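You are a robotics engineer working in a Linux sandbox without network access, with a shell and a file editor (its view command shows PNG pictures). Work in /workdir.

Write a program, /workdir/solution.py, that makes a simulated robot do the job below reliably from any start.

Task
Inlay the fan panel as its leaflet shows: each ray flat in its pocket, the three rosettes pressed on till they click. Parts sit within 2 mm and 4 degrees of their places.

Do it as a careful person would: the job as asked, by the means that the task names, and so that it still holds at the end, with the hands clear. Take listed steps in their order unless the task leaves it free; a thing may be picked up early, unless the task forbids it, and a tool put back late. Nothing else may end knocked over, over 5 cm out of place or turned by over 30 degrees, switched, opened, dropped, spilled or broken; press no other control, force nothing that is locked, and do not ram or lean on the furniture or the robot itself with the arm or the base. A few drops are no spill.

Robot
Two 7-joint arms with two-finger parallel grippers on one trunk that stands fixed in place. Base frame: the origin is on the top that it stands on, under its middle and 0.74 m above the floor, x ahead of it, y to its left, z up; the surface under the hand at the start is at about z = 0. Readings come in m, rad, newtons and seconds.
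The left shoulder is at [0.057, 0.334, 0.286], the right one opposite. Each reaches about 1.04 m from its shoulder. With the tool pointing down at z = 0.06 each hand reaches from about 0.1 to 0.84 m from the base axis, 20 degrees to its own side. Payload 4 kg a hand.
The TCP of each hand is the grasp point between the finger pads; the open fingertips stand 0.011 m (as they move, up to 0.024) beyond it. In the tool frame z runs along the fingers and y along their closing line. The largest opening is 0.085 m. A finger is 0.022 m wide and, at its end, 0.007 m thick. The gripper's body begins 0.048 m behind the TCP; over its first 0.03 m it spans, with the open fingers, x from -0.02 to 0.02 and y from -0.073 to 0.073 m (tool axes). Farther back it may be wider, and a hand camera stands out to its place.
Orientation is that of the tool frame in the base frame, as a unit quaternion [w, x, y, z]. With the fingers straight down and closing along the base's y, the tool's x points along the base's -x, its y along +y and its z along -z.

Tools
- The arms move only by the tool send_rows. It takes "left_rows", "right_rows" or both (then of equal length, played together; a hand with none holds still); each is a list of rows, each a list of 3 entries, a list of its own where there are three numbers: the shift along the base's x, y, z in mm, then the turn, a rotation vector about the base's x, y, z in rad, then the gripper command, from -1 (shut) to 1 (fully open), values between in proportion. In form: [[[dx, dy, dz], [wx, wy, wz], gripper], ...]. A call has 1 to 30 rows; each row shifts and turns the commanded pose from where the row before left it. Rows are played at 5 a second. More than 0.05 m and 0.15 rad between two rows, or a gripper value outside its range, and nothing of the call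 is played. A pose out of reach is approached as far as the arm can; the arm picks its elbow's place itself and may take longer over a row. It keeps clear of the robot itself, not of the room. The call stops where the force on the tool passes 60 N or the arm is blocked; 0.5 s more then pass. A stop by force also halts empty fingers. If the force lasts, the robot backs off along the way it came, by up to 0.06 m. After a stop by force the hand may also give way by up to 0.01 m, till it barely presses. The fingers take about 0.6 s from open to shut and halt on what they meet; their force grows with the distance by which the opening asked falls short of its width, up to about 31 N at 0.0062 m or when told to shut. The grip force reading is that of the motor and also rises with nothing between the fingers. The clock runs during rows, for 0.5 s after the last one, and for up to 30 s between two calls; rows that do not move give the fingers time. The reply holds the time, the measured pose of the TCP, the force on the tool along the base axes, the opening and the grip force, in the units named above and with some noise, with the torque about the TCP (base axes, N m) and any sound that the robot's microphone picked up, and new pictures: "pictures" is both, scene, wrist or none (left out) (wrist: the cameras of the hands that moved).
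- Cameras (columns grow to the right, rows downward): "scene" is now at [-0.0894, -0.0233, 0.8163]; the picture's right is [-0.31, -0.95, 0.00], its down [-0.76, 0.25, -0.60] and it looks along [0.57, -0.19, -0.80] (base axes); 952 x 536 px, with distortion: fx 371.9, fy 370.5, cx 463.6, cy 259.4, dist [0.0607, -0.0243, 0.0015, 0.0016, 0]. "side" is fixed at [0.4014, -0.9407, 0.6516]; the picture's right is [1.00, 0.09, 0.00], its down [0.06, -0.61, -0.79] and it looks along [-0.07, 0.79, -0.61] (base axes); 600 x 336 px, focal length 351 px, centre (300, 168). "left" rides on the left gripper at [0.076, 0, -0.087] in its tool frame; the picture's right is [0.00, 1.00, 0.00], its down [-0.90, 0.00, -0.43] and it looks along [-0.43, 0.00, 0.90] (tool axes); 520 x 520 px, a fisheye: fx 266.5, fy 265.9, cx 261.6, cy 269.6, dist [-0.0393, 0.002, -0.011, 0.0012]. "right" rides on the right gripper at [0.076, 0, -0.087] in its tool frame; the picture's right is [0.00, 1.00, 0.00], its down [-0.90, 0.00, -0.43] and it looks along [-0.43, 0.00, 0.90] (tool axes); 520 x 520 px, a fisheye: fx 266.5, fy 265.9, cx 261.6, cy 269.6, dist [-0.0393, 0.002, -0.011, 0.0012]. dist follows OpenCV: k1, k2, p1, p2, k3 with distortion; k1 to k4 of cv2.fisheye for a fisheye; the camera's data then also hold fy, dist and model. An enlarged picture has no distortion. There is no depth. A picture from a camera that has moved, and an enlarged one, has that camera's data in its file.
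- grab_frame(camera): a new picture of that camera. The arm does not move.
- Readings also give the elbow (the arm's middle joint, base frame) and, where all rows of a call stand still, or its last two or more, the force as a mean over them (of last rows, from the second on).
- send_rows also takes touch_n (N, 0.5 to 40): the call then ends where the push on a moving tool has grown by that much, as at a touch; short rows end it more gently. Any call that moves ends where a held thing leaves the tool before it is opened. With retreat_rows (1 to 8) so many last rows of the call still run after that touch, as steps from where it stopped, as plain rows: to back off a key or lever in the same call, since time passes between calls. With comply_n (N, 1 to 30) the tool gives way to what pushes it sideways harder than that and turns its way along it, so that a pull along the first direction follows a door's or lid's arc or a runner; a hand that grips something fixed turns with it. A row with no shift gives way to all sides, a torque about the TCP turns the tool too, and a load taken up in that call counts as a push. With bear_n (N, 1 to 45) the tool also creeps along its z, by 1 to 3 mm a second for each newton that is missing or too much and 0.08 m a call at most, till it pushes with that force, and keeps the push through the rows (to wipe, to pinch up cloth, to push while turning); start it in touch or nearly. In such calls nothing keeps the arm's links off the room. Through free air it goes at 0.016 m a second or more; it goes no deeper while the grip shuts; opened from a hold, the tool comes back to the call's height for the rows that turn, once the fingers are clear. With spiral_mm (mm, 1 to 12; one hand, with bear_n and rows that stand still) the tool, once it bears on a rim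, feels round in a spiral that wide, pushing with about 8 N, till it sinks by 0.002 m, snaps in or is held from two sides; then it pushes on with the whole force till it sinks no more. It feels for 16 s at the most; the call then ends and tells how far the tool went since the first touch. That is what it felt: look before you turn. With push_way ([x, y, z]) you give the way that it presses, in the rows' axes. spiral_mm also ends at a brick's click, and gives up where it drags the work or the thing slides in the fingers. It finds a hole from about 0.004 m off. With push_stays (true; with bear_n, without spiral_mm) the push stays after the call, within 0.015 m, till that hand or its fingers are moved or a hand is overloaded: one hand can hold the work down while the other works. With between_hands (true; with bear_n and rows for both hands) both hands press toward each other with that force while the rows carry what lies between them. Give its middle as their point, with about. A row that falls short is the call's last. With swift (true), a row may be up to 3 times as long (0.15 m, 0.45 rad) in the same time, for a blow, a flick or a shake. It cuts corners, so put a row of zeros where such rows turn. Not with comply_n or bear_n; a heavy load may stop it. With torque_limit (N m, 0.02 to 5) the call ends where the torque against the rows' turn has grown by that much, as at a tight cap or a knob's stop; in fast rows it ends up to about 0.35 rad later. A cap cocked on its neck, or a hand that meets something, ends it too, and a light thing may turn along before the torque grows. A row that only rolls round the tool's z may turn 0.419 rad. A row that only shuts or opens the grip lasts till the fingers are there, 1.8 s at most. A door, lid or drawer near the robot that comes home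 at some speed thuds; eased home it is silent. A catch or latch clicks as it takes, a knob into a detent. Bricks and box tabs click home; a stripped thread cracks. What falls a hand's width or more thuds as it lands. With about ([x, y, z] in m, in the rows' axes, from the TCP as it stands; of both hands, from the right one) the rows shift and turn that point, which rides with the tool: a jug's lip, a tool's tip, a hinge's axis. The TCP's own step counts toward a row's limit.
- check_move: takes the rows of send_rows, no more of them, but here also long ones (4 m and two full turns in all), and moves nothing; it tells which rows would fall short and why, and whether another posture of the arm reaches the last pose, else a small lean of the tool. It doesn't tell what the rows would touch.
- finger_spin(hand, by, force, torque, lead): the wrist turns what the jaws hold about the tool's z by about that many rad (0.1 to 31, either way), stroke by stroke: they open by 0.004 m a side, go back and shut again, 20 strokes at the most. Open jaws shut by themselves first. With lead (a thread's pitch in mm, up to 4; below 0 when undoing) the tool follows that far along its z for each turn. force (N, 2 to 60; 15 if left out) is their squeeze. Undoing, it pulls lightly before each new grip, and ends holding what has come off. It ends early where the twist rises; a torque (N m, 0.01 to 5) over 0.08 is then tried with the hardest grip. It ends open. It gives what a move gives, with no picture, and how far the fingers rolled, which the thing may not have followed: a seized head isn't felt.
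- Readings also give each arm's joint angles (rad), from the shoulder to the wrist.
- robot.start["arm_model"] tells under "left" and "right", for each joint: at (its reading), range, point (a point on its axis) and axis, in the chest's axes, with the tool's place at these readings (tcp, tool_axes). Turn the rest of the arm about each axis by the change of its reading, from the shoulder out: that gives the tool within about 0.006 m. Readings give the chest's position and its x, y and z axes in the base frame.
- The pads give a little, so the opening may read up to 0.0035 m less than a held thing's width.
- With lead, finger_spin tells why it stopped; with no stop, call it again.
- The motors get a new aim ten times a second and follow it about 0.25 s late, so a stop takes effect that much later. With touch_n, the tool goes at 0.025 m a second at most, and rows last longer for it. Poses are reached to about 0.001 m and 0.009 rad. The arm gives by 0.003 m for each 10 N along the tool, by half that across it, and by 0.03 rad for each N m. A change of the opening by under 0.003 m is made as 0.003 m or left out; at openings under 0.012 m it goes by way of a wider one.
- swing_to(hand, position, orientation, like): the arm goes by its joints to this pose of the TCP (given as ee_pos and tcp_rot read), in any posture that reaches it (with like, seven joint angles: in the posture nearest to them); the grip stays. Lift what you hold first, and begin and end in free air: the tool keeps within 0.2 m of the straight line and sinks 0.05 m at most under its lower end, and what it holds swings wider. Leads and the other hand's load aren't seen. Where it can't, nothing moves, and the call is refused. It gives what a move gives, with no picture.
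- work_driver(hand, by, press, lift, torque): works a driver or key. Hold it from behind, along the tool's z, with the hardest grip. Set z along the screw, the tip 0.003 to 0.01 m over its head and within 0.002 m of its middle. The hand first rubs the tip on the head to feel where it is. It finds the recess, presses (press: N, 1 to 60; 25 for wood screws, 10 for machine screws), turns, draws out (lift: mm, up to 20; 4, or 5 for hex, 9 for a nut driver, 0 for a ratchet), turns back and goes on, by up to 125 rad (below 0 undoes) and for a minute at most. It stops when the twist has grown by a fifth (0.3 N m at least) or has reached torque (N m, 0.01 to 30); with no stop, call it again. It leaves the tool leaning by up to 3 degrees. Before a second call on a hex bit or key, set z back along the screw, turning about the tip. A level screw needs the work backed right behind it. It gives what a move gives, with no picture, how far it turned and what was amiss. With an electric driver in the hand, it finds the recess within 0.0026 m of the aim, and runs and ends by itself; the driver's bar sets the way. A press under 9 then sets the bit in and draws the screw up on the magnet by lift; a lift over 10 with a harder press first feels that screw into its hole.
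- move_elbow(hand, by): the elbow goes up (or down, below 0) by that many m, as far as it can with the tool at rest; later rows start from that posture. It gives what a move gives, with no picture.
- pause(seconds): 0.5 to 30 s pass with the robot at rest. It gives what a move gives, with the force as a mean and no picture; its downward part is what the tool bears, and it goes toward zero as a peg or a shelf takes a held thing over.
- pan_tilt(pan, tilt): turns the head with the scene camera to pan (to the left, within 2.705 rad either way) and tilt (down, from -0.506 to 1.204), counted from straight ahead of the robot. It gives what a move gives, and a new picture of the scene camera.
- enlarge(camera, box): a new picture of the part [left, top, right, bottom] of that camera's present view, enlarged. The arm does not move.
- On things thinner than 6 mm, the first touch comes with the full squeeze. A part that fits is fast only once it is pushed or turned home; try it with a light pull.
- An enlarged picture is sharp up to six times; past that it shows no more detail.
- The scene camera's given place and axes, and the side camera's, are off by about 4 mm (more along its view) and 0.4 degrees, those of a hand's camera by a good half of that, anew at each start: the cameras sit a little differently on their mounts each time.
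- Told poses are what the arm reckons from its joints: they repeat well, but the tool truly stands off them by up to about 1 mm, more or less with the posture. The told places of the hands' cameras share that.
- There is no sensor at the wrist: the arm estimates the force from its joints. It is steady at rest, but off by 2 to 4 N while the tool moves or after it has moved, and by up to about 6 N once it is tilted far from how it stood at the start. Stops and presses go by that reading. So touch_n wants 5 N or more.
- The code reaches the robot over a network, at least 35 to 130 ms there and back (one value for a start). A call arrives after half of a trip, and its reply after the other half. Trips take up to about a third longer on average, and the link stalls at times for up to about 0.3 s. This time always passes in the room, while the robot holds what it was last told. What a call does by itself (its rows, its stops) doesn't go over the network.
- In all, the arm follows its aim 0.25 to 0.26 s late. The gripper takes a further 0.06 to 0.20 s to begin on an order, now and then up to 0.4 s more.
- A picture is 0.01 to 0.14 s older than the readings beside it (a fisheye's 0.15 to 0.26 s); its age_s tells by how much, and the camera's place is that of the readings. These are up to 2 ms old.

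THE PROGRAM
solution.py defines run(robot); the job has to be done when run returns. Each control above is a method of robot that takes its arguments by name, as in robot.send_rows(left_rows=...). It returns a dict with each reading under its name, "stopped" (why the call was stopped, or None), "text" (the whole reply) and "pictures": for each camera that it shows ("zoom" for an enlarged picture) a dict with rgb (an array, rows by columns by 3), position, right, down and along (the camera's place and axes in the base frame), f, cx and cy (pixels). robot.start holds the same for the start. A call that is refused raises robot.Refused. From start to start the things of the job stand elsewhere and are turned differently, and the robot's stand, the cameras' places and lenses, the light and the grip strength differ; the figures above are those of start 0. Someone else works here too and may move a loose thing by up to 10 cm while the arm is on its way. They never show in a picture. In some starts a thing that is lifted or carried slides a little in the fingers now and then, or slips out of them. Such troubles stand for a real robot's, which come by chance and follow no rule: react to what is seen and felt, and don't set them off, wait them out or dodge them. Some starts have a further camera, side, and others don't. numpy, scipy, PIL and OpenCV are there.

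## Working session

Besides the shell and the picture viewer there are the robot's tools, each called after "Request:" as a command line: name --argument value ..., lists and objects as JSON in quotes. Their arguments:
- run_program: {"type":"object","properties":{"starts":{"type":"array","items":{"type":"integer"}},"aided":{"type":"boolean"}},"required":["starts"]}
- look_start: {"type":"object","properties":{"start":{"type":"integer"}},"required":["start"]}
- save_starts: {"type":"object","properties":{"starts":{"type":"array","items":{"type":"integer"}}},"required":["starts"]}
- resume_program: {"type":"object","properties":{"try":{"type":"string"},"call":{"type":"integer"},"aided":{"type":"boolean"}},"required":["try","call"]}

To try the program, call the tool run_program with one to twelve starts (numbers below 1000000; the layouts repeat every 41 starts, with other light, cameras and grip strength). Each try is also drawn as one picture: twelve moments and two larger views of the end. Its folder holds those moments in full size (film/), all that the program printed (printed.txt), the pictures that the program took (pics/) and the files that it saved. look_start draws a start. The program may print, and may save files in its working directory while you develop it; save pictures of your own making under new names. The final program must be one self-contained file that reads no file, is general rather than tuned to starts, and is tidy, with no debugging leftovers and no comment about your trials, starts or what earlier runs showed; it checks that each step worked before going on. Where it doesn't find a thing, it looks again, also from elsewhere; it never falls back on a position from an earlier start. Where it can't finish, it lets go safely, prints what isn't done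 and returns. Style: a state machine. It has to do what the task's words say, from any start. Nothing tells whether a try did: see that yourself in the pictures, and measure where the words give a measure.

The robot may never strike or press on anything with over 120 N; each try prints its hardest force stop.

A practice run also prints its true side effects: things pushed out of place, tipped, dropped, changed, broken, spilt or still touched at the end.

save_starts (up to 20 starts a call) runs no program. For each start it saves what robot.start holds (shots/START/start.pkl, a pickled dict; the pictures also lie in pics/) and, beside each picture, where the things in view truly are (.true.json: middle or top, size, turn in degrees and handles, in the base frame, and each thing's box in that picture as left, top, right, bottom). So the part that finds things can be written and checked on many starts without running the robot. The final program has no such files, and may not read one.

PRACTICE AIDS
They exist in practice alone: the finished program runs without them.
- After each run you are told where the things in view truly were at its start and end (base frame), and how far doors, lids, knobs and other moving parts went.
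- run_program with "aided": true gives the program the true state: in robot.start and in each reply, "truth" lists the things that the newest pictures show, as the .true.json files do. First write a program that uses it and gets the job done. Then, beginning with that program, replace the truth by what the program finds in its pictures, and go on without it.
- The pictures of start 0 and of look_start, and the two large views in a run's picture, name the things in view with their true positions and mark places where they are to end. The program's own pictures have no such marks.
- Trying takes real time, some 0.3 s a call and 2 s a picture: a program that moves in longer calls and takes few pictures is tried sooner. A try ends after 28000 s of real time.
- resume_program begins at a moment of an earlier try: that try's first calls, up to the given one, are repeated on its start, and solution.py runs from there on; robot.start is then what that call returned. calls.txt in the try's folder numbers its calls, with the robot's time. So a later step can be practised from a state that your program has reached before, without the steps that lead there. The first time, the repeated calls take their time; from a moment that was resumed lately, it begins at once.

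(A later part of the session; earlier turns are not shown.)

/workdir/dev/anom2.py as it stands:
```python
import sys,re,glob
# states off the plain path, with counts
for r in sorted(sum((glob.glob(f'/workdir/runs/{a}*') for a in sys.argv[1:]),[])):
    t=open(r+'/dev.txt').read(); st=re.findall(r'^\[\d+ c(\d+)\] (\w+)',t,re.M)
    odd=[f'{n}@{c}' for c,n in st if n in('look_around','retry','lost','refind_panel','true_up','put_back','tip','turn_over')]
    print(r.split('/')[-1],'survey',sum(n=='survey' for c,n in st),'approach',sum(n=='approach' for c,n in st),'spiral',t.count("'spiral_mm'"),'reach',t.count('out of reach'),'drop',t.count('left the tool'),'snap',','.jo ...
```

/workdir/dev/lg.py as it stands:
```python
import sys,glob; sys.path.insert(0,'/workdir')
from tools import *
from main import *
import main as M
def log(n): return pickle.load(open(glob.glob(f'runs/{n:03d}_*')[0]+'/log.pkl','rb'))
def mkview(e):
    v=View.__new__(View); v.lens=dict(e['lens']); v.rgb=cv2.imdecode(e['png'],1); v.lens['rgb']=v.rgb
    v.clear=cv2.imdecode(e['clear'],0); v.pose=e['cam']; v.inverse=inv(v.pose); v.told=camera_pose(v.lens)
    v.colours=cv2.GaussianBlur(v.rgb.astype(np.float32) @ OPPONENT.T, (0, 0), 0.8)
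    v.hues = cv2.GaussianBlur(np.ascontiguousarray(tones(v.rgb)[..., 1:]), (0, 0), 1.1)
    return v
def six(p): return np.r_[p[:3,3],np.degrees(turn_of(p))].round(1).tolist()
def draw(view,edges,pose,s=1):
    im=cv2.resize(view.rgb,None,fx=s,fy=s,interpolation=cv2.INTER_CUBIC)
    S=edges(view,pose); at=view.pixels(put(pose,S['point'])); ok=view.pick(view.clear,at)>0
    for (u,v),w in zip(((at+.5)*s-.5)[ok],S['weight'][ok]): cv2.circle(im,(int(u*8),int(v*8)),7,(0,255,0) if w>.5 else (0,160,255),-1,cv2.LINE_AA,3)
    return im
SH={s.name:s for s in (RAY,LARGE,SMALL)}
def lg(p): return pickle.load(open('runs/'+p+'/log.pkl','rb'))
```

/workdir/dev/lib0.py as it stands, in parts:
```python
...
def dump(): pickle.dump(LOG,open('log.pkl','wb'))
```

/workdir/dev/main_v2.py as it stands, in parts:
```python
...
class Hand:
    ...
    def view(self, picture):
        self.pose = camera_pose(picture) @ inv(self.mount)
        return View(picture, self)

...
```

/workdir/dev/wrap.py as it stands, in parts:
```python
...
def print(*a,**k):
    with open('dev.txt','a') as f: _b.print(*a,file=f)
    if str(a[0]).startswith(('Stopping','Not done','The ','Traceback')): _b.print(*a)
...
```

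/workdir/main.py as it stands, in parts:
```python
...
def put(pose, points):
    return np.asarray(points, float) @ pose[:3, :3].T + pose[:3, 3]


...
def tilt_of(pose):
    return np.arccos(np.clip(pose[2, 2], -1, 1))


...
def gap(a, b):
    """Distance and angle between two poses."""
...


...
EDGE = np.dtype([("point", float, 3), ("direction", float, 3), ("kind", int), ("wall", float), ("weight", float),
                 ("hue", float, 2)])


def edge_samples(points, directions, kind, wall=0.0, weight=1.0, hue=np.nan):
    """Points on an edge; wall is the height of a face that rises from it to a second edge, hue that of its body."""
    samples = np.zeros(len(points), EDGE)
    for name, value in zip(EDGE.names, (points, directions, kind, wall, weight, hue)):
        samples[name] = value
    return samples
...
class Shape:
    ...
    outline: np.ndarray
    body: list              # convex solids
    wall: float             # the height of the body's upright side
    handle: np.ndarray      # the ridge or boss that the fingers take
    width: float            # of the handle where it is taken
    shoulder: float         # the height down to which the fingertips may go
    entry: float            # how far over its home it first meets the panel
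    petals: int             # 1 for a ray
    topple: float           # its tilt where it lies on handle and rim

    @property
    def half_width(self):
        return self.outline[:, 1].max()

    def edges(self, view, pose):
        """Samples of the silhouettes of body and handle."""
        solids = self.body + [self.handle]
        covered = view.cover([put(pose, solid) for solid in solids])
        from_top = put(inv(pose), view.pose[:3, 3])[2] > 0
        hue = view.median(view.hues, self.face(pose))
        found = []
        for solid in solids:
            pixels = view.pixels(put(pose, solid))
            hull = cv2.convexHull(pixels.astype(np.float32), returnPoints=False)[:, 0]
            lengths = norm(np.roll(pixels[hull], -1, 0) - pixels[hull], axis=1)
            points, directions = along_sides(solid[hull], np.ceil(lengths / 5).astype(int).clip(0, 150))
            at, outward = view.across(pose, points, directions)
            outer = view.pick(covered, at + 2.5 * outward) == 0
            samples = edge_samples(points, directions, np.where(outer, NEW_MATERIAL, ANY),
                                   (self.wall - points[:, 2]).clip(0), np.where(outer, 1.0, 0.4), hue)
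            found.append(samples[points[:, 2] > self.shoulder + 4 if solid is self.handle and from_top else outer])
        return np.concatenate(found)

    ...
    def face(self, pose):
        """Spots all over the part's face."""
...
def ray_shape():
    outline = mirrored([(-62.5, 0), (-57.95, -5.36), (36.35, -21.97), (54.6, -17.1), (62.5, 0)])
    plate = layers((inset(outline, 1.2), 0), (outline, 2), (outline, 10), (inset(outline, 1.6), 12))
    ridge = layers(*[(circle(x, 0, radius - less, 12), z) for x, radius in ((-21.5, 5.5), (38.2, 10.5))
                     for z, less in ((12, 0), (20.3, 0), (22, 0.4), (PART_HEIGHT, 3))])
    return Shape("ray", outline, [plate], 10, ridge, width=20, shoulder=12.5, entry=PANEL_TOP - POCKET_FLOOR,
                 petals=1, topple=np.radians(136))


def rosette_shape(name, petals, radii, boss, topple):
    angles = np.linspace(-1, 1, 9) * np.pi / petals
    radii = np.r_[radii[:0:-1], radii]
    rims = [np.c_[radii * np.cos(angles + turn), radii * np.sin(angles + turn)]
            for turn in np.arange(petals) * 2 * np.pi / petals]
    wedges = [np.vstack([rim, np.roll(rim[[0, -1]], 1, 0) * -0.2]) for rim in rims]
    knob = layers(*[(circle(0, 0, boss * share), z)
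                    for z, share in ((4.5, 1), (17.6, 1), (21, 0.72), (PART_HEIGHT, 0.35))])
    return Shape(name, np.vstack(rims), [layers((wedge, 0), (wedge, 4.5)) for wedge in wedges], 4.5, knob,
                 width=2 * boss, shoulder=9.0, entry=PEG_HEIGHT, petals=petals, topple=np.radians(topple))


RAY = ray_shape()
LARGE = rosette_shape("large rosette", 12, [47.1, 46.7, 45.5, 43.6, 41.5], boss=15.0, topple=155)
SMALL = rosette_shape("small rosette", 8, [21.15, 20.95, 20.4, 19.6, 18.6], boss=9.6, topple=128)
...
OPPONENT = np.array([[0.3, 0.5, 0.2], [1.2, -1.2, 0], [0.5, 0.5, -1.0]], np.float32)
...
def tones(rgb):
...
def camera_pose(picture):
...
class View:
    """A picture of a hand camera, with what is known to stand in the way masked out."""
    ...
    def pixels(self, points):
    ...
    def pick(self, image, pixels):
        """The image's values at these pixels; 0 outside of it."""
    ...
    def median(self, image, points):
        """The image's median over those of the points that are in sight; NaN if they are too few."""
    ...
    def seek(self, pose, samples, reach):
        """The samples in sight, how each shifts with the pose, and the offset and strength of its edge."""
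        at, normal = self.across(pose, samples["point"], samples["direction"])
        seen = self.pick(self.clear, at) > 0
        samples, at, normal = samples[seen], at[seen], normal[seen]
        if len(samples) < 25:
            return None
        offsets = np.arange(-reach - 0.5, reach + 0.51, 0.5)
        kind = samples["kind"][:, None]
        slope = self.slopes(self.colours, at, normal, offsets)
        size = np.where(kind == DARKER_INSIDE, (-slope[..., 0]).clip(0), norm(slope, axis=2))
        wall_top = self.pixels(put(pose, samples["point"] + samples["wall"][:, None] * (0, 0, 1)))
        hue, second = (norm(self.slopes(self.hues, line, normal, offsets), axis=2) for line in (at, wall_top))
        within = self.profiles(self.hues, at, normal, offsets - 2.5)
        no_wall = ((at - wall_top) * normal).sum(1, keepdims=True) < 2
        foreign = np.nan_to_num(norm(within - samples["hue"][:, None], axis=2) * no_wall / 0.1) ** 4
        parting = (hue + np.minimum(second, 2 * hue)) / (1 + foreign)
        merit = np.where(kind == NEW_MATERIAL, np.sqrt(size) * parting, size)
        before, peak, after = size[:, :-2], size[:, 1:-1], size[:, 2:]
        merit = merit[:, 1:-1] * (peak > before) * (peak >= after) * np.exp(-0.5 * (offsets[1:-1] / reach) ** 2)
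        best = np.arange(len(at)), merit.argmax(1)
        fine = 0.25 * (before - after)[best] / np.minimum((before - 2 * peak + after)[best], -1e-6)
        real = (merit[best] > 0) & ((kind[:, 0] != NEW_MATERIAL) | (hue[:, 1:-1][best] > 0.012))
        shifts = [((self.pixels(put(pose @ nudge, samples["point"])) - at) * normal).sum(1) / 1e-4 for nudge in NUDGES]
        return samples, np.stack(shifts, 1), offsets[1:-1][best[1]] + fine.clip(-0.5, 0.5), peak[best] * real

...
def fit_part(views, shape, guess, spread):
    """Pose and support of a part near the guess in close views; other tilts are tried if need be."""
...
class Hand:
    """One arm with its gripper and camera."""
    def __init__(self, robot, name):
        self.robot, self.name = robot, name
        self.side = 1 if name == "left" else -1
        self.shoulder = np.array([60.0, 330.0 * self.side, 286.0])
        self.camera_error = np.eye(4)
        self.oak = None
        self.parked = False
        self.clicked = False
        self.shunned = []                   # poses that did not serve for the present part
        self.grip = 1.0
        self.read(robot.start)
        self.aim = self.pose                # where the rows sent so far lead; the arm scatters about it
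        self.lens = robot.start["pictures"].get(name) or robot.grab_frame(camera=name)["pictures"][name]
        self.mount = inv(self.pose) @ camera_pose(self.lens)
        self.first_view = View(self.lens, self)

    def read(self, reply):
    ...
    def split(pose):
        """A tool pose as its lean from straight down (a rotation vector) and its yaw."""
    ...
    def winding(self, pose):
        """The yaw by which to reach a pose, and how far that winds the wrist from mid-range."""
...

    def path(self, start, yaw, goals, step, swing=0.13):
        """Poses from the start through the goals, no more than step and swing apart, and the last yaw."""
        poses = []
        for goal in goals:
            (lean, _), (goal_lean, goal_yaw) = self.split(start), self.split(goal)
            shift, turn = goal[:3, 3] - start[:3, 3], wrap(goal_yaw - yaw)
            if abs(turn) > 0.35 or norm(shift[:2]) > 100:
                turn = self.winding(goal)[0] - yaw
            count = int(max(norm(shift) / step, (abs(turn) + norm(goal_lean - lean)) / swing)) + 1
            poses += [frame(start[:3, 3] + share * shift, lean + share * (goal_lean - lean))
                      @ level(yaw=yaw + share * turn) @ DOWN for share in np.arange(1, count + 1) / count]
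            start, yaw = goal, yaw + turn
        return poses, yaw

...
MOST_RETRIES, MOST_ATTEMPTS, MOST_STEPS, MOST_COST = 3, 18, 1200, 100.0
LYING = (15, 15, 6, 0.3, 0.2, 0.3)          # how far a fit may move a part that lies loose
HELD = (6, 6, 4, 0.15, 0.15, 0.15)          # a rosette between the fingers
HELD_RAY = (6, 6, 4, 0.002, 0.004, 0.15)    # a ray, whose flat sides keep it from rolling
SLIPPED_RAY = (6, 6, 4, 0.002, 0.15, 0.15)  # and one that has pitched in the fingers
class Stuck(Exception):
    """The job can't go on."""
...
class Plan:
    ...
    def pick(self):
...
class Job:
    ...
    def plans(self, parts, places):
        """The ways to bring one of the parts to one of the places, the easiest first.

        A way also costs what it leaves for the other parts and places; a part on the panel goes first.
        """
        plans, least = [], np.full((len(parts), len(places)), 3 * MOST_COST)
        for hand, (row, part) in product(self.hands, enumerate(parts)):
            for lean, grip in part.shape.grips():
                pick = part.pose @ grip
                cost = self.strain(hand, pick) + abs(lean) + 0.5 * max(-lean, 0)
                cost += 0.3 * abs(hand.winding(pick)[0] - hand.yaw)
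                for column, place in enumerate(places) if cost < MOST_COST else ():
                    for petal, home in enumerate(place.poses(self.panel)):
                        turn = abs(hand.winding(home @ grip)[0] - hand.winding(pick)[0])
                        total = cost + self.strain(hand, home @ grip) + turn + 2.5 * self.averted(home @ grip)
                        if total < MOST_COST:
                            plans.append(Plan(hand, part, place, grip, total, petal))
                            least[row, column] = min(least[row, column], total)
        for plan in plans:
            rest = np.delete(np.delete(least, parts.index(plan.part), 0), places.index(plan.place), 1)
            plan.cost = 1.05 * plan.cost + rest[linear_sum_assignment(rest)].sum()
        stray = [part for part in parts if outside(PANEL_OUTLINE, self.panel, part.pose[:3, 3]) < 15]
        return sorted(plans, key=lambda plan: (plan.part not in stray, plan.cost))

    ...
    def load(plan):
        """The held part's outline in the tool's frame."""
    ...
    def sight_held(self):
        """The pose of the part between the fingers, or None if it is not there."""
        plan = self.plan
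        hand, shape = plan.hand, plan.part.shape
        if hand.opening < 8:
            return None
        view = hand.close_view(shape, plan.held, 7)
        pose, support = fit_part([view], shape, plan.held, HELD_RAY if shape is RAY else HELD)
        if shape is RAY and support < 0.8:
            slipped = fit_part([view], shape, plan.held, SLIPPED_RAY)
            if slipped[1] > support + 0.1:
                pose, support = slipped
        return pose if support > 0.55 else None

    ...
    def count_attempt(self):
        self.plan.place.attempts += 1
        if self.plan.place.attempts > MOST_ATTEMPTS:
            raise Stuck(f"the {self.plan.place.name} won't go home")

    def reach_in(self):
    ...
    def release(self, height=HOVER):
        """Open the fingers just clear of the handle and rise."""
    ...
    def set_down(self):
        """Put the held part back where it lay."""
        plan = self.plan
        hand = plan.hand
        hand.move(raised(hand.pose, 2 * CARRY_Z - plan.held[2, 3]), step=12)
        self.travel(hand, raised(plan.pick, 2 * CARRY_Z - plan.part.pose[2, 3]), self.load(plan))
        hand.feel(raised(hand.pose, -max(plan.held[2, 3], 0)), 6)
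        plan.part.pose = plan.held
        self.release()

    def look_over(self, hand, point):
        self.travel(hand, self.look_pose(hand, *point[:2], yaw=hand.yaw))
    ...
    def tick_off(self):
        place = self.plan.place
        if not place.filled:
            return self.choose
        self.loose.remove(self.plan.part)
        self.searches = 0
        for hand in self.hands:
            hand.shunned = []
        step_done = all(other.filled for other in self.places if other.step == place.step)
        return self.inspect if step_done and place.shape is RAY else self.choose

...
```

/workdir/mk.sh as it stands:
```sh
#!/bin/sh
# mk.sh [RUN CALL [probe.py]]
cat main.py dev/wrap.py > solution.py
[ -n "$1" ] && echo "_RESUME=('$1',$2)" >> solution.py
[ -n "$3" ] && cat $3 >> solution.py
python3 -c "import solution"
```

```bash
cd /workdir && export OMP_NUM_THREADS=1 OPENBLAS_NUM_THREADS=1 && cp tmp/heldsub.pkl tmp/heldsub_old.pkl && python3 - <<'E'
import pickle
S=pickle.load(open('/workdir/tmp/heldsub_old.pkl','rb')); print(len(S),sorted({e['run'][:3] for e in S}))
E
time python3 dev/mkset.py 040 041 042 044 045 && cp tmp/heldsub.pkl tmp/heldsub_new.pkl
cat > /tmp/h.py <<'E'
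import sys; sys.path.insert(0,'/workdir/dev')
from lg import *
S=pickle.load(open('tmp/heldsub_old.pkl','rb'))+pickle.load(open('tmp/heldsub_new.pkl','rb'))
pickle.dump(S,open('tmp/heldsub.pkl','wb'))
rows={}
for e in S:
    v=mkview(e); sh=SH[e['kind']]; px=v.pixels(sh.face(e['pose'])); ok=v.pick(v.clear,px)>0
    c,r=np.rint(px[ok]).astype(int).T
    if len(c)<5: continue
    h=v.hues[r,c]; m=np.median(h,0); d=norm(h-m,axis=1)
    rows.setdefault((e['wood'],e['state']=='approach'),[]).append([np.median(d),np.percentile(d,80),np.percentile(d,90)])
    if '045_start105' in e['run'] and e['n'] in(91,102): print(m,np.percentile(d,[50,80,90]))
for k,r in sorted(rows.items()): r=np.array(r); print(k,len(r),np.median(r,0).round(3),np.percentile(r,95,axis=0).round(3))
E
python3 /tmp/h.py
```

```text
428 ['024', '026', '037', '039']
656 384
[0.30631128 0.22932932] [0.06630448 0.1211916  0.14963969]
[0.31251866 0.24122234] [0.07528459 0.12168938 0.15112997]
('cherry ray', False) 82 [0.064 0.113 0.135] [0.106 0.155 0.187]
('large rosette', False) 46 [0.069 0.136 0.18 ] [0.115 0.213 0.257]
('large rosette', True) 17 [0.056 0.118 0.155] [0.102 0.212 0.304]
('lime ray', False) 342 [0.02  0.036 0.049] [0.035 0.062 0.093]
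('small rosette', False) 324 [0.055 0.104 0.137] [0.084 0.155 0.207]
('small rosette', True) 70 [0.047 0.086 0.107] [0.074 0.126 0.156]
('walnut ray', False) 203 [0.037 0.068 0.086] [0.057 0.108 0.141]
real	0m3.932s
user	0m1.283s
sys	0m1.911s
```

```bash
cd /workdir && cat > dev/t_var2.py <<'E'
import sys; sys.path.insert(0,'/workdir')
import pickle, numpy as np, cv2, time
cv2.setNumThreads(1)
src=open('main.py').read()
A='norm(within - samples["hue"][:, None], axis=2) * no_wall / 0.1'
assert A in src
src=src.replace(A,A[:-3]+'TOL[0]')
B='        hue = view.median(view.hues, self.face(pose))\n'
assert B in src
src=src.replace(B,B+'        mad = view.median(norm(view.hues-hue,axis=2,keepdims=True), self.face(pose))[0] if "mad" in EXPR else 0\n        TOL[0]=eval(EXPR)\n')
TOL=[0.1]; EXPR=sys.argv[1]
exec(src)
def mkview(e):
    v=View.__new__(View); v.lens=dict(e['lens']); v.rgb=cv2.imdecode(e['png'],1); v.lens['rgb']=v.rgb
    v.clear=cv2.imdecode(e['clear'],0); v.pose=e['cam']; v.inverse=inv(v.pose); v.told=camera_pose(v.lens)
    v.colours=cv2.GaussianBlur(v.rgb.astype(np.float32) @ OPPONENT.T, (0, 0), 0.8)
    v.hues = cv2.GaussianBlur(np.ascontiguousarray(tones(v.rgb)[..., 1:]), (0, 0), 1.1)
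    return v
SH={s.name:s for s in (RAY,LARGE,SMALL)}
def held(view,shape,g,state):
    pose, support = fit_part([view], shape, g, LYING if state=='approach' else HELD_RAY if shape is RAY else HELD)
    if shape is RAY and support < 0.8:
        slipped = fit_part([view], shape, g, SLIPPED_RAY)
        if slipped[1] > support + 0.1: pose, support = slipped
    return pose,support
S=[e for e in pickle.load(open('tmp/heldsub.pkl','rb')) if any(k in e['wood'] for k in sys.argv[2].split(','))]; R=[]; t0=time.time()
for e in S:
    p,s=held(mkview(e),SH[e['kind']],e['guess'],e['state']); d=e['true']-put(p,(0,0,11.5))
    R.append([norm(d[:2]),abs(d[2]),abs(np.degrees(tilt_of(p))-e['tilt']),s])
R=np.array(R); pickle.dump(([(e['run'],e['n'],e['state'],e['wood']) for e in S],R),open(f'tmp/var2_{sys.argv[3]}.pkl','wb'))
lim=np.where(['start20' in e['run'] for e in S],5,3); bad=(R[:,0]>lim)|(R[:,1]>3)|(R[:,2]>4)|(R[:,3]<0.55)
W=np.array([e['wood'] for e in S])
print(sys.argv[1:],*[f'{w}: {bad[W==w].sum()}/{(W==w).sum()} sup {R[W==w,3].mean():.3f} low {(R[W==w,3]<0.7).sum()};' for w in sorted(set(W))],'t %.0f'%(time.time()-t0))
E
export OMP_NUM_THREADS=1 OPENBLAS_NUM_THREADS=1
(python3 dev/t_var2.py 0.1 rosette r10; python3 dev/t_var2.py 0.25 rosette r25) & (python3 dev/t_var2.py 0.17 rosette r17; python3 dev/t_var2.py 9 rosette r99); wait
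```

```text
['0.17', 'rosette', 'r17'] large rosette: 1/63 sup 0.953 low 2; small rosette: 14/394 sup 0.860 low 13; t 382
['0.1', 'rosette', 'r10'] large rosette: 1/63 sup 0.938 low 4; small rosette: 25/394 sup 0.845 low 23; t 399
Still running in the background as job /tmp/bash_jobs.1000/0f2ddf10158c (pid 9463).
```

```bash
cd /workdir && cat /tmp/bash_jobs.1000/0f2ddf10158c/stdout; python3 - <<'E'
import pickle,numpy as np
D={k:pickle.load(open(f'/workdir/tmp/var2_{k}.pkl','rb')) for k in ('r10','r17','r25','r99')}
names=D['r10'][0]
for i,n in enumerate(names):
    rs=[D[k][1][i] for k in D]
    if any(r[0]>3 or r[1]>3 or r[2]>4 or r[3]<0.65 for r in rs): print(n[0],n[1],n[2][:5],n[3][:1],' | '.join('%.1f %.1f %.0f %.2f'%tuple(r) for r in rs))
E
```

```text
['0.17', 'rosette', 'r17'] large rosette: 1/63 sup 0.953 low 2; small rosette: 14/394 sup 0.860 low 13; t 382
['0.1', 'rosette', 'r10'] large rosette: 1/63 sup 0.938 low 4; small rosette: 25/394 sup 0.845 low 23; t 399
['9', 'rosette', 'r99'] large rosette: 1/63 sup 0.960 low 1; small rosette: 16/394 sup 0.862 low 14; t 375
['0.25', 'rosette', 'r25'] large rosette: 1/63 sup 0.960 low 1; small rosette: 15/394 sup 0.861 low 13; t 374
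024_start20 109 appro s 4.6 0.8 1 0.94 | 4.6 0.8 1 0.94 | 4.6 0.8 1 0.95 | 4.6 0.8 1 0.94
024_start20 110 grasp s 4.9 0.4 0 0.85 | 4.9 0.4 0 0.87 | 4.9 0.4 0 0.88 | 4.9 0.4 0 0.88
026_start20 86 appro s 3.6 0.9 0 0.92 | 3.6 0.9 0 0.93 | 3.6 0.9 0 0.93 | 3.6 0.9 0 0.92
026_start20 87 grasp s 4.3 1.7 0 0.84 | 4.3 1.7 0 0.84 | 4.3 1.7 0 0.84 | 4.3 1.7 0 0.85
026_start20 88 carry s 2.7 0.5 0 0.86 | 2.7 0.4 1 0.86 | 2.7 0.4 1 0.86 | 3.1 0.2 3 0.85
026_start20 97 grasp s 0.6 2.3 5 0.85 | 0.6 2.3 5 0.86 | 0.6 2.3 5 0.86 | 0.6 2.3 5 0.86
026_start20 98 carry s 3.2 0.7 1 0.95 | 3.2 0.7 1 0.95 | 3.2 0.7 1 0.95 | 3.2 0.7 1 0.95
026_start20 100 align s 3.3 0.3 1 0.95 | 3.3 0.3 1 0.93 | 3.3 0.3 1 0.93 | 3.3 0.3 1 0.93
026_start20 103 check s 4.1 0.3 0 0.87 | 4.1 0.3 0 0.88 | 4.1 0.2 0 0.89 | 4.1 0.2 0 0.89
039_start10 122 carry s 1.5 1.7 5 0.67 | 1.4 2.0 5 0.66 | 1.4 2.3 6 0.69 | 1.4 2.3 6 0.70
039_start10 124 align s 1.7 3.0 6 0.61 | 1.7 3.1 6 0.62 | 1.7 3.1 6 0.62 | 1.8 2.9 6 0.63
039_start10 162 align s 2.4 1.8 5 0.67 | 2.4 1.8 5 0.67 | 2.4 1.8 5 0.67 | 2.4 1.8 5 0.67
039_start11 119 grasp s 0.5 0.6 0 0.86 | 0.5 0.6 0 0.87 | 0.5 0.6 0 0.88 | 1.3 1.3 7 0.66
039_start11 122 align s 1.5 0.2 3 0.64 | 1.5 0.2 3 0.65 | 1.3 1.8 8 0.64 | 1.3 1.8 8 0.64
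039_start14 124 carry s 0.7 2.2 0 0.60 | 0.7 2.3 0 0.60 | 0.7 2.3 0 0.60 | 0.7 2.3 0 0.60
039_start14 126 align s 1.2 1.9 6 0.82 | 1.2 1.9 6 0.82 | 1.2 1.9 6 0.82 | 1.2 1.9 6 0.82
039_start16 183 align s 2.7 3.1 7 0.69 | 2.7 3.1 7 0.69 | 2.7 3.1 7 0.68 | 2.7 3.1 7 0.67
039_start16 193 carry s 1.5 1.9 6 0.67 | 1.6 2.0 7 0.63 | 1.6 2.0 7 0.63 | 1.6 2.0 7 0.63
039_start16 195 align s 1.8 2.1 7 0.69 | 1.8 2.0 7 0.69 | 1.8 2.1 7 0.71 | 1.8 2.2 7 0.68
039_start17 99 align s 2.9 1.2 4 0.63 | 3.0 1.2 4 0.63 | 3.0 1.2 4 0.65 | 3.0 1.2 4 0.65
041_start24 109 appro l 1.8 1.0 3 0.65 | 1.2 0.1 0 0.97 | 1.2 0.1 0 0.97 | 1.2 0.1 0 1.00
041_start24 136 carry s 3.1 0.2 0 0.88 | 3.1 0.3 0 0.89 | 3.1 0.3 0 0.92 | 3.1 0.3 0 0.92
041_start26 80 appro l 5.5 11.3 7 0.29 | 5.6 11.5 7 0.29 | 5.4 12.6 9 0.28 | 4.7 11.5 9 0.29
041_start28 104 grasp s 3.0 1.2 1 0.79 | 2.3 0.3 1 0.90 | 2.3 0.3 1 0.90 | 2.3 0.3 1 0.91
042_start42 114 grasp s 1.4 3.5 0 0.67 | 1.4 3.4 1 0.69 | 1.4 3.4 1 0.69 | 1.4 3.4 1 0.68
042_start42 115 carry s 3.4 0.9 0 0.98 | 3.4 0.9 0 0.98 | 3.4 0.9 0 0.97 | 3.4 0.9 0 0.97
042_start42 120 check s 3.1 1.8 0 0.78 | 3.1 1.8 0 0.78 | 3.1 1.8 0 0.79 | 3.1 1.8 0 0.78
045_start104 100 grasp s 3.0 0.5 0 0.82 | 3.0 0.5 0 0.82 | 3.0 0.5 0 0.82 | 3.0 0.5 1 0.82
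045_start105 91 appro s 2.3 1.4 3 0.52 | 1.6 0.2 0 0.96 | 1.6 0.2 0 0.96 | 1.6 0.2 0 0.96
045_start105 102 appro s 2.5 1.6 3 0.51 | 1.7 0.1 0 0.96 | 1.7 0.1 0 0.97 | 1.7 0.1 0 0.98
045_start105 113 appro s 2.3 1.0 3 0.52 | 1.6 0.4 0 0.96 | 1.6 0.5 0 0.96 | 1.6 0.5 0 0.97
045_start105 124 appro s 2.9 1.8 3 0.52 | 2.2 0.4 0 0.96 | 2.2 0.4 0 0.96 | 2.2 0.4 0 0.96
045_start105 135 appro s 2.9 1.3 3 0.52 | 2.1 0.3 0 0.95 | 2.1 0.3 0 0.96 | 2.1 0.3 0 0.96
045_start105 146 appro s 2.5 1.1 3 0.51 | 1.9 0.5 0 0.96 | 1.9 0.5 0 0.96 | 1.9 0.5 0 0.96
045_start105 157 appro s 2.4 0.7 3 0.52 | 1.7 0.6 0 0.95 | 1.7 0.6 0 0.95 | 1.7 0.6 0 0.95
045_start105 168 appro s 2.4 0.6 3 0.53 | 1.8 0.6 0 0.95 | 1.8 0.6 0 0.95 | 1.8 0.6 0 0.95
045_start105 179 appro s 2.2 1.3 3 0.50 | 1.5 0.5 0 0.94 | 1.4 0.5 0 0.95 | 1.4 0.5 0 0.95
045_start105 190 appro s 2.6 1.2 3 0.51 | 1.9 0.4 0 0.97 | 1.9 0.4 0 0.98 | 1.9 0.4 0 0.98
045_start106 92 appro l 2.0 1.2 3 0.62 | 1.4 0.1 0 1.00 | 1.4 0.1 0 1.00 | 1.4 0.1 0 1.00
```

```bash
cd /workdir && export OMP_NUM_THREADS=1 OPENBLAS_NUM_THREADS=1
(python3 dev/t_var2.py 0.1 ray y10) & (python3 dev/t_var2.py 'max(0.1,3.5*mad)' ray ymad); wait
```

```text
['0.1', 'ray', 'y10'] cherry ray: 0/82 sup 0.928 low 0; lime ray: 6/342 sup 0.973 low 0; walnut ray: 22/203 sup 0.875 low 5; t 193
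['max(0.1,3.5*mad)', 'ray', 'ymad'] cherry ray: 1/82 sup 0.926 low 0; lime ray: 7/342 sup 0.972 low 0; walnut ray: 21/203 sup 0.879 low 5; t 305
```

```bash
cd /workdir && export OMP_NUM_THREADS=1 OPENBLAS_NUM_THREADS=1
(python3 dev/t_var2.py 0.17 ray y17) & (python3 dev/t_var2.py 0.135 ray y13); wait; python3 - <<'E'
import pickle,numpy as np
D={k:pickle.load(open(f'/workdir/tmp/var2_{k}.pkl','rb')) for k in ('y10','y13','y17','ymad')}
names=D['y10'][0]
for i,n in enumerate(names):
    rs=[D[k][1][i] for k in D]
    if any(r[0]>3 or r[1]>3 or r[2]>4 or r[3]<0.65 for r in rs) and np.ptp(rs,axis=0).max()>0.3: print(n[0],n[1],n[2][:5],n[3][:1],' | '.join('%.1f %.1f %.0f %.2f'%tuple(r) for r in rs))
E
```

```text
['0.17', 'ray', 'y17'] cherry ray: 0/82 sup 0.928 low 0; lime ray: 6/342 sup 0.972 low 0; walnut ray: 25/203 sup 0.881 low 2; t 174
['0.135', 'ray', 'y13'] cherry ray: 0/82 sup 0.928 low 0; lime ray: 7/342 sup 0.972 low 0; walnut ray: 26/203 sup 0.879 low 4; t 184
024_start20 69 carry c 4.4 1.1 1 0.85 | 4.2 0.1 1 0.80 | 4.2 0.0 1 0.85 | 4.2 0.1 1 0.83
026_start34 41 align c 0.6 0.1 1 0.94 | 0.6 0.1 1 0.91 | 0.6 0.2 0 0.83 | 0.9 6.0 1 0.89
037_start11 26 grasp w 2.4 1.4 11 0.55 | 2.3 2.6 11 0.58 | 2.2 2.0 11 0.57 | 2.3 2.2 11 0.57
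037_start11 30 align w 1.3 1.1 8 0.83 | 1.1 6.5 4 0.83 | 1.1 6.5 4 0.85 | 1.0 5.4 5 0.84
037_start11 33 carry w 0.9 1.7 7 0.82 | 1.0 0.1 9 0.70 | 0.9 5.4 4 0.73 | 1.0 0.1 9 0.72
037_start11 98 align l 0.6 2.4 2 0.98 | 0.6 3.4 2 0.87 | 0.6 2.4 2 0.98 | 0.6 3.4 2 0.88
037_start9 23 align w 1.8 1.0 1 0.76 | 2.1 3.1 4 0.82 | 2.1 3.4 4 0.82 | 2.1 2.9 4 0.82
039_start10 13 grasp w 1.0 1.1 5 0.89 | 1.0 1.1 5 0.88 | 0.8 0.8 5 0.85 | 1.0 1.1 5 0.88
039_start11 30 carry w 1.1 1.7 6 0.81 | 1.0 2.0 6 0.79 | 1.1 1.9 6 0.79 | 1.0 2.0 6 0.79
041_start27 40 carry w 1.0 0.6 1 0.79 | 0.6 3.7 4 0.86 | 0.6 3.7 4 0.85 | 1.0 0.8 1 0.76
044_start29 22 align w 1.3 2.7 5 0.79 | 0.5 3.4 5 0.77 | 0.5 3.6 5 0.77 | 1.2 2.7 5 0.79
044_start29 27 align w 0.4 0.0 1 0.90 | 0.1 3.3 4 0.82 | 0.2 3.5 5 0.83 | 0.4 0.0 1 0.90
044_start29 30 carry w 0.9 3.2 5 0.87 | 0.9 3.7 5 0.86 | 0.9 3.7 5 0.87 | 0.9 3.2 5 0.88
044_start29 32 align w 0.8 0.1 1 0.93 | 0.3 3.2 4 0.80 | 0.3 3.2 4 0.80 | 0.8 0.1 1 0.93
044_start29 35 carry w 1.1 3.1 5 0.92 | 1.1 3.6 5 0.91 | 1.1 3.6 5 0.92 | 1.1 3.1 5 0.92
044_start29 37 align w 1.5 2.8 4 0.80 | 0.6 3.7 5 0.80 | 0.6 0.3 1 0.94 | 0.6 0.2 1 0.96
```

```bash
cd /workdir && python3 - <<'E'
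s=open('main.py').read()
def rep(a,b):
    global s
    assert s.count(a)==1,(s.count(a),a)
    s=s.replace(a,b)
rep('''                 ("hue", float, 2)])


def edge_samples(points, directions, kind, wall=0.0, weight=1.0, hue=np.nan):
    """Points on an edge; wall is the height of a face that rises from it to a second edge, hue that of its body."""
    samples = np.zeros(len(points), EDGE)
    for name, value in zip(EDGE.names, (points, directions, kind, wall, weight, hue)):
''','''                 ("hue", float, 2), ("hue_range", float)])


def edge_samples(points, directions, kind, wall=0.0, weight=1.0, hue=np.nan, hue_range=1.0):
    """Points on an edge; wall is the height of a face that rises from it to a second edge, hue that of its body."""
    samples = np.zeros(len(points), EDGE)
    for name, value in zip(EDGE.names, (points, directions, kind, wall, weight, hue, hue_range)):
''')
rep('''    topple: float           # its tilt where it lies on handle and rim
''','''    topple: float           # its tilt where it lies on handle and rim
    hue_range: float        # how far sheen and shade shift the hue over its face
''')
rep('''np.where(outer, 1.0, 0.4), hue)''','''np.where(outer, 1.0, 0.4), hue, self.hue_range)''')
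rep('''petals=1, topple=np.radians(136))''','''petals=1, topple=np.radians(136), hue_range=0.1)''')
rep('''petals=petals, topple=np.radians(topple))''','''petals=petals, topple=np.radians(topple),
                 hue_range=0.2)''')
rep('''        foreign = np.nan_to_num(norm(within - samples["hue"][:, None], axis=2) * no_wall / 0.1) ** 4
        parting = (hue + np.minimum(second, 2 * hue)) / (1 + foreign)
''','''        foreign = norm(within - samples["hue"][:, None], axis=2) / samples["hue_range"][:, None]
        parting = (hue + np.minimum(second, 2 * hue)) / (1 + np.nan_to_num(foreign * no_wall) ** 4)
''')
rep('''        self.shunned = []                   # poses that did not serve for the present part
''','''        self.shunned = []                   # poses that did not serve for the present part
        self.tried = []                     # grips that have had a go at it
''')
rep('''    def path(self, start, yaw, goals, step, swing=0.13):''','''    def tries_at(self, pick):
        return sum(np.less(gap(pick, other), (12, 0.2)).all() for other in self.tried)

    def path(self, start, yaw, goals, step, swing=0.13):''')
rep('''                cost += 0.3 * abs(hand.winding(pick)[0] - hand.yaw)
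''','''                cost += 0.3 * abs(hand.winding(pick)[0] - hand.yaw) + 5 * hand.tries_at(pick)
''')
rep('''        A way also costs what it leaves for the other parts and places; a part on the panel goes first.
''','''        A way costs more each time it is tried, so that the part gets seen and taken from another side.
        It also costs what it leaves for the other parts and places; a part on the panel goes first.
''')
rep('''        self.plan.place.attempts += 1
        if self.plan.place.attempts > MOST_ATTEMPTS:
            raise Stuck(f"the {self.plan.place.name} won't go home")
''','''        plan = self.plan
        plan.hand.tried.append(plan.pick)
        plan.place.attempts += 1
        if plan.place.attempts > MOST_ATTEMPTS:
            raise Stuck(f"the {plan.place.name} won't go home")
''')
rep('''        self.release()
        return self.approach
''','''        self.release()
        return self.approach if part.missed else self.choose
''')
rep('''            hand.shunned = []
        step_done''','''            hand.shunned, hand.tried = [], []
        step_done''')
open('main.py','w').write(s)
E
awk 'length>120' main.py
for p in "111 30[0-9]" "102 3[2-9]" "108 11[4-9]"; do set -- $p; echo == $1; grep -A6 -E "c$2\] (approach|look_around)" runs/045_start$1/dev.txt | grep -v truth-est | cut -c1-190 | head -24; done
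```

```text
== 111
[462 c303] approach left left small rosette cost 13 from [407. 347.   4.] lean 0
    #94 small rosette sup 0.04 moved [1.7, -3.4, -1.0, -0.0, 0.0, 7.3] at [409.9 344.3   3.2] yaw 24.4 tilt 0.0 w 36.8
    #95 small rosette sup 0.07 moved [-2.9, 3.4, 2.8, 6.8, 25.5, 1.8] at [403.5 349.5   7. ] yaw 20.7 tilt 26.4 w 36.8
    #96 small rosette sup 0.13 moved [-5.6, 1.3, -7.5, 2.3, 22.1, 4.3] at [398.6 356.1  29.2] yaw 31.9 tilt 126.2 w 36.8
    #97 small rosette sup 0.08 moved [5.6, -5.9, -2.5, 5.9, -16.2, -15.1] at [395.6 353.   18.8] yaw 96.3 tilt 117.5 w 36.8
    #98 small rosette sup 0.10 moved [13.0, 1.8, 2.6, -5.8, -2.2, 17.0] at [395.2 345.2  11.8] yaw 169.9 tilt 124.8 w 36.8
    #99 small rosette sup 0.11 moved [0.1, 2.8, -0.1, -9.8, 12.8, -14.8] at [402.1 341.4  22.1] yaw -55.4 tilt 143.4 w 36.8
--
[466 c305] look_around 
    #104 parts [('ws', 323, 365, 0.98), ('ws', 252, 360, 0.96)]
[484 c307] choose 
[484 c308] approach left left small rosette cost 13 from [323. 365.   5.] lean 0
    #105 small rosette sup 0.94 moved [2.4, -2.3, 4.3, -0.0, 0.0, -0.1] at [325.6 363.1   9.3] yaw 12.6 tilt 0.0 w 37.8
      tone walnut [-1.01  0.07 -0.23]
[488 c311] grasp 
    send l {'touch_n': 8} -> None [325.1 363.   42.1] F [-0.3 -0.3  2.9] {}
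== 102
[91 c32] approach left walnut ray in pocket 9 cost 34 from [426. 290.   9.] lean 0
    #11 ray sup 0.93 moved [0.6, -0.5, -0.1, 0.0, -0.0, -0.1] at [425.5 289.7   8.5] yaw -90.1 tilt 0.0 w 38.3
    #12 ray sup 0.21 moved [0.7, -7.4, -21.0, 0.0, -0.0, 0.1] at [418.1 289.1 -12.5] yaw -90.1 tilt 0.0 w 38.3
    #13 ray sup 0.09 moved [0.4, -3.2, -9.5, -0.1, -15.5, 5.6] at [422.4 289.3  -1. ] yaw -84.4 tilt 15.5 w 38.3
    #14 ray sup 0.12 moved [0.8, -3.7, 1.2, -6.7, 7.4, 4.7] at [432.7 288.9  27.9] yaw -87.9 tilt 128.6 w 38.3
    #15 ray sup 0.31 moved [-8.4, 3.2, 4.5, -12.8, 14.0, -27.0] at [421.  298.1  25.9] yaw -76.2 tilt 142.0 w 38.3
[100 c37] look_around 
    #16 parts [('wr', 305, 290, 0.88), ('wr', 416, 346, 0.98), ('lr', 364, 289, 0.99), ('lr', 246, 290, 0.87), ('cr', 185, 290, 0.98), ('ws', 205, 410, 0.92), ('ws', 316, 410, 0.94)]
[109 c39] choose 
[109 c40] approach left walnut ray in pocket 9 cost 32 from [305. 291.   8.] lean 0
    #17 ray sup 0.86 moved [0.7, 0.0, 1.0, 0.0, -0.0, -0.1] at [305.2 289.9   8.9] yaw -90.1 tilt 0.0 w 37.5
== 108
[212 c115] approach right cherry ray in pocket 3 cost 23 from [ 315. -283.    7.] lean 0
    #42 ray sup 0.99 moved [0.7, 0.4, 2.2, 0.0, 0.0, 0.0] at [ 315.2 -283.8    9.7] yaw -89.9 tilt 0.0 w 38.0
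    #43 ray sup 0.04 moved [0.0, 0.0, 0.0, 0.2, 0.0, -0.0] at [ 315.2 -283.8    9.7] yaw -89.9 tilt 0.2 w 38.0
    #44 ray sup 0.19 moved [-0.7, 4.3, 12.3, 1.1, 11.6, -3.9] at [ 319.5 -283.1   22. ] yaw -93.8 tilt 11.7 w 38.0
    #45 ray sup 0.17 moved [3.8, 0.3, -3.7, 13.1, -6.9, -2.7] at [ 322.8 -287.6   35.4] yaw -92.0 tilt 148.3 w 38.0
    #46 ray sup 0.18 moved [0.5, -10.9, -5.6, 2.6, 11.6, -12.1] at [ 313.8 -284.3   44.1] yaw -89.7 tilt 131.1 w 38.0
[219 c119] look_around 
    #47 parts [('lr', 520, -339, 0.76), ('lr', 243, -284, 0.95), ('cr', 328, -359, 0.99), ('cl', 196, -455, 1.0)]
[228 c121] choose 
[236 c124] approach right cherry ray in pocket 3 cost 23 from [ 328. -359.    8.] lean 0
    #48 ray sup 0.99 moved [0.2, 0.9, 2.0, 0.0, 0.0, -0.0] at [ 328.6 -359.     9.7] yaw -94.6 tilt 0.0 w 38.4
```

```bash
cd /workdir && cat main.py dev/wrap.py > solution.py && echo "SMALL.hue_range = LARGE.hue_range = 0.1" >> solution.py
```

```text
(no output)
```

Request:
run_program --starts '[105]' --aided true

```text
start 105: the program ran to its end; ended at 563 s after 355 calls; force stops 0; side effects: none; picture: runs/046_start105/film.png
truly, at the start (base frame, m): fan panel middle [0.292, 0.003, 0.021], turned 5.0 degrees; walnut ray middle [0.355, 0.24, 0.021], turned -90.0 degrees; lime ray middle [0.225, -0.313, 0.021], turned 66.0 degrees; cherry ray middle [0.235, 0.24, 0.021], turned -90.0 degrees; lime ray middle [0.415, 0.24, 0.021], turned 90.0 degrees; walnut ray middle [0.429, -0.359, 0.021], turned 80.0 degrees; lime ray middle [0.521, -0.381, 0.017], turned -92.0 degrees; cherry ray middle [0.315, -0.333, 0.021], turned -90.0 degrees; lime ray middle [0.295, 0.24, 0.021], turned 90.0 degrees; walnut ray middle [0.475, 0.24,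 0.021], turned -90.0 degrees; large rosette middle [0.364, -0.494, 0.02], turned 101.0 degrees; small rosette middle [0.401, 0.347, 0.02], turned -98.0 degrees; small rosette middle [0.331, 0.352, 0.02], turned -102.0 degrees; fan panel leaflet middle [0.627, -0.058, 0.133], turned -91.0 degrees; ray board middle [0.355, 0.285, 0.005], turned -90.0 degrees; duster middle [0.557, 0.492, 0.018], its own corners [[0.616, 0.549, 0.003], [0.659, 0.472, 0.007], [0.42, 0.44, 0.001], [0.588, 0.565, 0.009]], 31% lying open
truly, at the end (base frame, m): fan panel middle [0.292, 0.003, 0.021], turned 5.0 degrees; walnut ray middle [0.393, -0.033, 0.032], turned 15.0 degrees; lime ray middle [0.379, -0.002, 0.032], turned 35.0 degrees; cherry ray middle [0.355, 0.023, 0.032], turned 55.0 degrees; lime ray middle [0.324, 0.038, 0.032], turned 75.0 degrees; walnut ray middle [0.289, 0.041, 0.032], turned 95.0 degrees; lime ray middle [0.207, -0.016, 0.032], turned 155.0 degrees; cherry ray middle [0.227, 0.013, 0.032], turned 135.0 degrees; lime ray middle [0.256, 0.033, 0.032], turned 115.0 degrees; walnut ray middle [0.198, -0.049, 0.032], turned 175.0 degrees; large rosette middle [0.297, -0.058, 0.043], turned 95.0 degrees; small rosette middle [0.457, -0.072, 0.039], turned -85.0 degrees; small rosette middle [0.142, -0.098, 0.039], turned -85.0 degrees; orange t-shirt middle [0.291, 0.527, 0.043], its own corners (two of the hem, then the upper outer ends) [[0.3, 0.433, 0.004], [0.274, 0.537, 0.002], [0.419, 0.447, 0.011], [0.225, 0.462, 0.001]], the middle of its top edge [0.324, 0.637, 0.004], 12% lying open; duster middle [0.557, 0.492, 0.018], its own corners [[0.616, 0.549, 0.003], [0.659, 0.472, 0.007], [0.42, 0.44, 0.001], [0.588, 0.565, 0.009]], 31% lying open; rosette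 board middle [0.355, -0.385, 0.005], turned -90.0 degrees
The fan panel is inlaid.
```

```bash
cd /workdir && python3 dev/anom2.py 046; grep -E "^\[.*(approach|look_around)|small rosette sup" runs/046_start105/dev.txt | tail -32 | cut -c1-170
```

```text
046_start105 survey 1 approach 13 spiral 0 reach 0 drop 0 snap 26,22,26 look_around@294
[166 c81] approach left walnut ray in pocket 1 cost 6 from [355. 240.   8.] lean 0
[209 c109] approach right cherry ray in pocket 7 cost 24 from [ 315. -332.    7.] lean 0
[247 c135] approach left cherry ray in pocket 3 cost 21 from [235. 241.   7.] lean 15
[284 c162] approach left lime ray in pocket 4 cost 27 from [415. 240.   7.] lean 0
[311 c185] approach left lime ray in pocket 6 cost 26 from [295. 240.   5.] lean 0
[342 c211] approach right lime ray in pocket 8 cost 26 from [ 517. -380.    8.] lean 17
[384 c236] approach left lime ray in pocket 2 cost 24 from [ 225. -312.    8.] lean 0
[425 c264] approach right large rosette cost 1 from [ 365. -495.    5.] lean 0
[464 c292] approach left left small rosette cost 2 from [331. 353.   5.] lean 0
    #94 small rosette sup 0.41 moved [-3.2, 1.0, 0.1, -0.0, -0.1, 0.2] at [328.1 352.    5. ] yaw 33.1 tilt 0.1 w 36.7
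    #95 small rosette sup 0.54 moved [-2.3, 0.3, 2.5, -2.0, -2.5, -0.3] at [329.3 351.9   7.4] yaw 32.7 tilt 3.2 w 36.7
    #96 small rosette sup 0.28 moved [-13.2, -29.1, 8.1, 17.6, 11.0, -1.1] at [310.8 360.4  -3.6] yaw 41.3 tilt 144.5 w 36.7
    #97 small rosette sup 0.28 moved [24.5, -20.2, 4.8, 23.8, 5.3, -12.9] at [310.8 360.4  -3.6] yaw 126.3 tilt 144.4 w 36.7
    #98 small rosette sup 0.28 moved [23.0, 6.1, 6.3, -1.0, 16.1, 1.2] at [315.3 349.7   2.4] yaw -148.4 tilt 144.1 w 36.7
    #99 small rosette sup 0.42 moved [4.7, 10.0, 13.2, -41.0, 33.5, 3.8] at [327.3 351.7   8. ] yaw -58.3 tilt 173.8 w 36.7
    #100 small rosette sup 0.95 moved [-2.3, 4.8, 11.8, -51.8, -0.1, 0.3] at [329.4 351.8  13.3] yaw 32.7 tilt 179.7 w 36.7
    #101 small rosette sup 0.36 moved [-3.7, 2.6, 10.2, -4.4, -10.3, 2.7] at [331.9 351.9  14.5] yaw 114.5 tilt 138.1 w 36.7
    #102 small rosette sup 0.36 moved [-8.5, -0.6, 14.9, -29.5, -12.6, -13.0] at [331.4 352.1   8.5] yaw -135.8 tilt 129.8 w 36.7
    #103 small rosette sup 0.28 moved [-24.1, -7.5, 17.1, 1.3, -12.5, -8.1] at [321.2 361.5  -3.9] yaw -46.0 tilt 136.6 w 36.7
[468 c294] look_around 
[484 c297] approach left left small rosette cost 2 from [329. 352.   5.] lean 0
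    #105 small rosette sup 0.94 moved [-0.5, -1.1, 4.0, -0.0, 0.1, -0.2] at [329.7 351.3   8.5] yaw 32.7 tilt 0.1 w 37.6
    #106 small rosette sup 0.91 moved [-0.3, -0.2, 1.0, 0.2, 0.3, -0.2] at [329.7 351.    9.1] yaw 32.7 tilt 0.2 w 18.9
    #107 small rosette sup 0.92 moved [0.3, 0.4, -0.0, 0.1, 0.0, -0.0] at [141.6 -98.1  62.2] yaw 49.5 tilt 0.1 w 18.9
    #109 small rosette sup 0.91 moved [0.0, -0.1, 0.3, -0.1, -0.1, 0.0] at [141.3 -98.9  41.3] yaw 49.5 tilt 0.1 w 18.9
    #112 small rosette sup 0.90 moved [-0.9, -0.6, -0.5, -0.0, 0.2, 0.1] at [141.1 -99.6  26.5] yaw 49.9 tilt 0.2 w 26.9
[516 c324] approach left right small rosette cost 2 from [401. 348.   4.] lean 0
    #113 small rosette sup 0.96 moved [-1.2, -1.5, 5.0, -0.1, 0.0, 0.2] at [400.9 345.6   9. ] yaw 36.6 tilt 0.1 w 37.6
    #114 small rosette sup 0.88 moved [-0.1, 0.3, 0.3, -0.0, 0.2, -0.1] at [400.7 345.8   9.1] yaw 36.6 tilt 0.1 w 18.9
    #115 small rosette sup 0.95 moved [0.2, 0.4, -0.1, 0.0, -0.1, 0.1] at [456.4 -72.6  62.9] yaw 49.6 tilt 0.3 w 18.9
    #117 small rosette sup 0.93 moved [-0.4, -0.4, 0.3, 0.0, 0.1, -0.0] at [456.3 -72.7  41.1] yaw 49.6 tilt 0.2 w 18.9
    #120 small rosette sup 0.84 moved [-0.7, -1.1, 0.2, -0.2, 0.1, 0.1] at [456.9 -73.7  27.2] yaw 49.9 tilt 0.2 w 26.0
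```

```bash
cd /workdir && cat > /tmp/q.py <<'E'
import sys; sys.path.insert(0,'/workdir/dev')
from lg import *
L=lg('046_start105')
for n in (94,105): print(L[n]['cam'][:3,3].round(), np.degrees(Hand.split(L[n]['hand']['pose'])[1]).round())
E
python3 /tmp/q.py; ./mk.sh; cat dev/p_drop.py
```

```text
[404. 336. 169.] 168.0
[391. 394. 168.] -147.0

def _probe(job):
    rng=np.random.default_rng(int(abs(job.hands[0].pose[0,3])*10))
    carry=job.carry; done=set()
    def dropping():
        plan=job.plan; hand=plan.hand
        if plan.place.name in done: return carry()
        done.add(plan.place.name)
        home=plan.home(job.panel); goal=raised(home,CARRY_Z-home[2,3])@plan.grip
        goals=job.way(hand,hand.pose,hand.yaw,goal,min(max(hand.pose[2,3],goal[2,3]),130),job.load(plan))
        poses=hand.path(hand.aim,hand.yaw,goals,35)[0]
        k=int(rng.integers(2,len(poses)+1)); poses=poses[:k]
        if len(poses)>20: hand.send(poses[:-3]); poses=poses[-3:]
        rows=hand.rows(poses+[poses[-1]]*2)
        for r in rows[-4:]: r[2]=0.0
        hand.read(job.robot.send_rows(**{hand.name+'_rows':rows})); hand.aim=hand.pose
        hand.open_to(0)
        print('DROP',plan.place.name,'at',plan.held[:3,3].round(),'in panel',put(inv(job.panel),plan.held[:3,3]).round())
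        return job.lost
    job.carry=dropping
    job.run()
```

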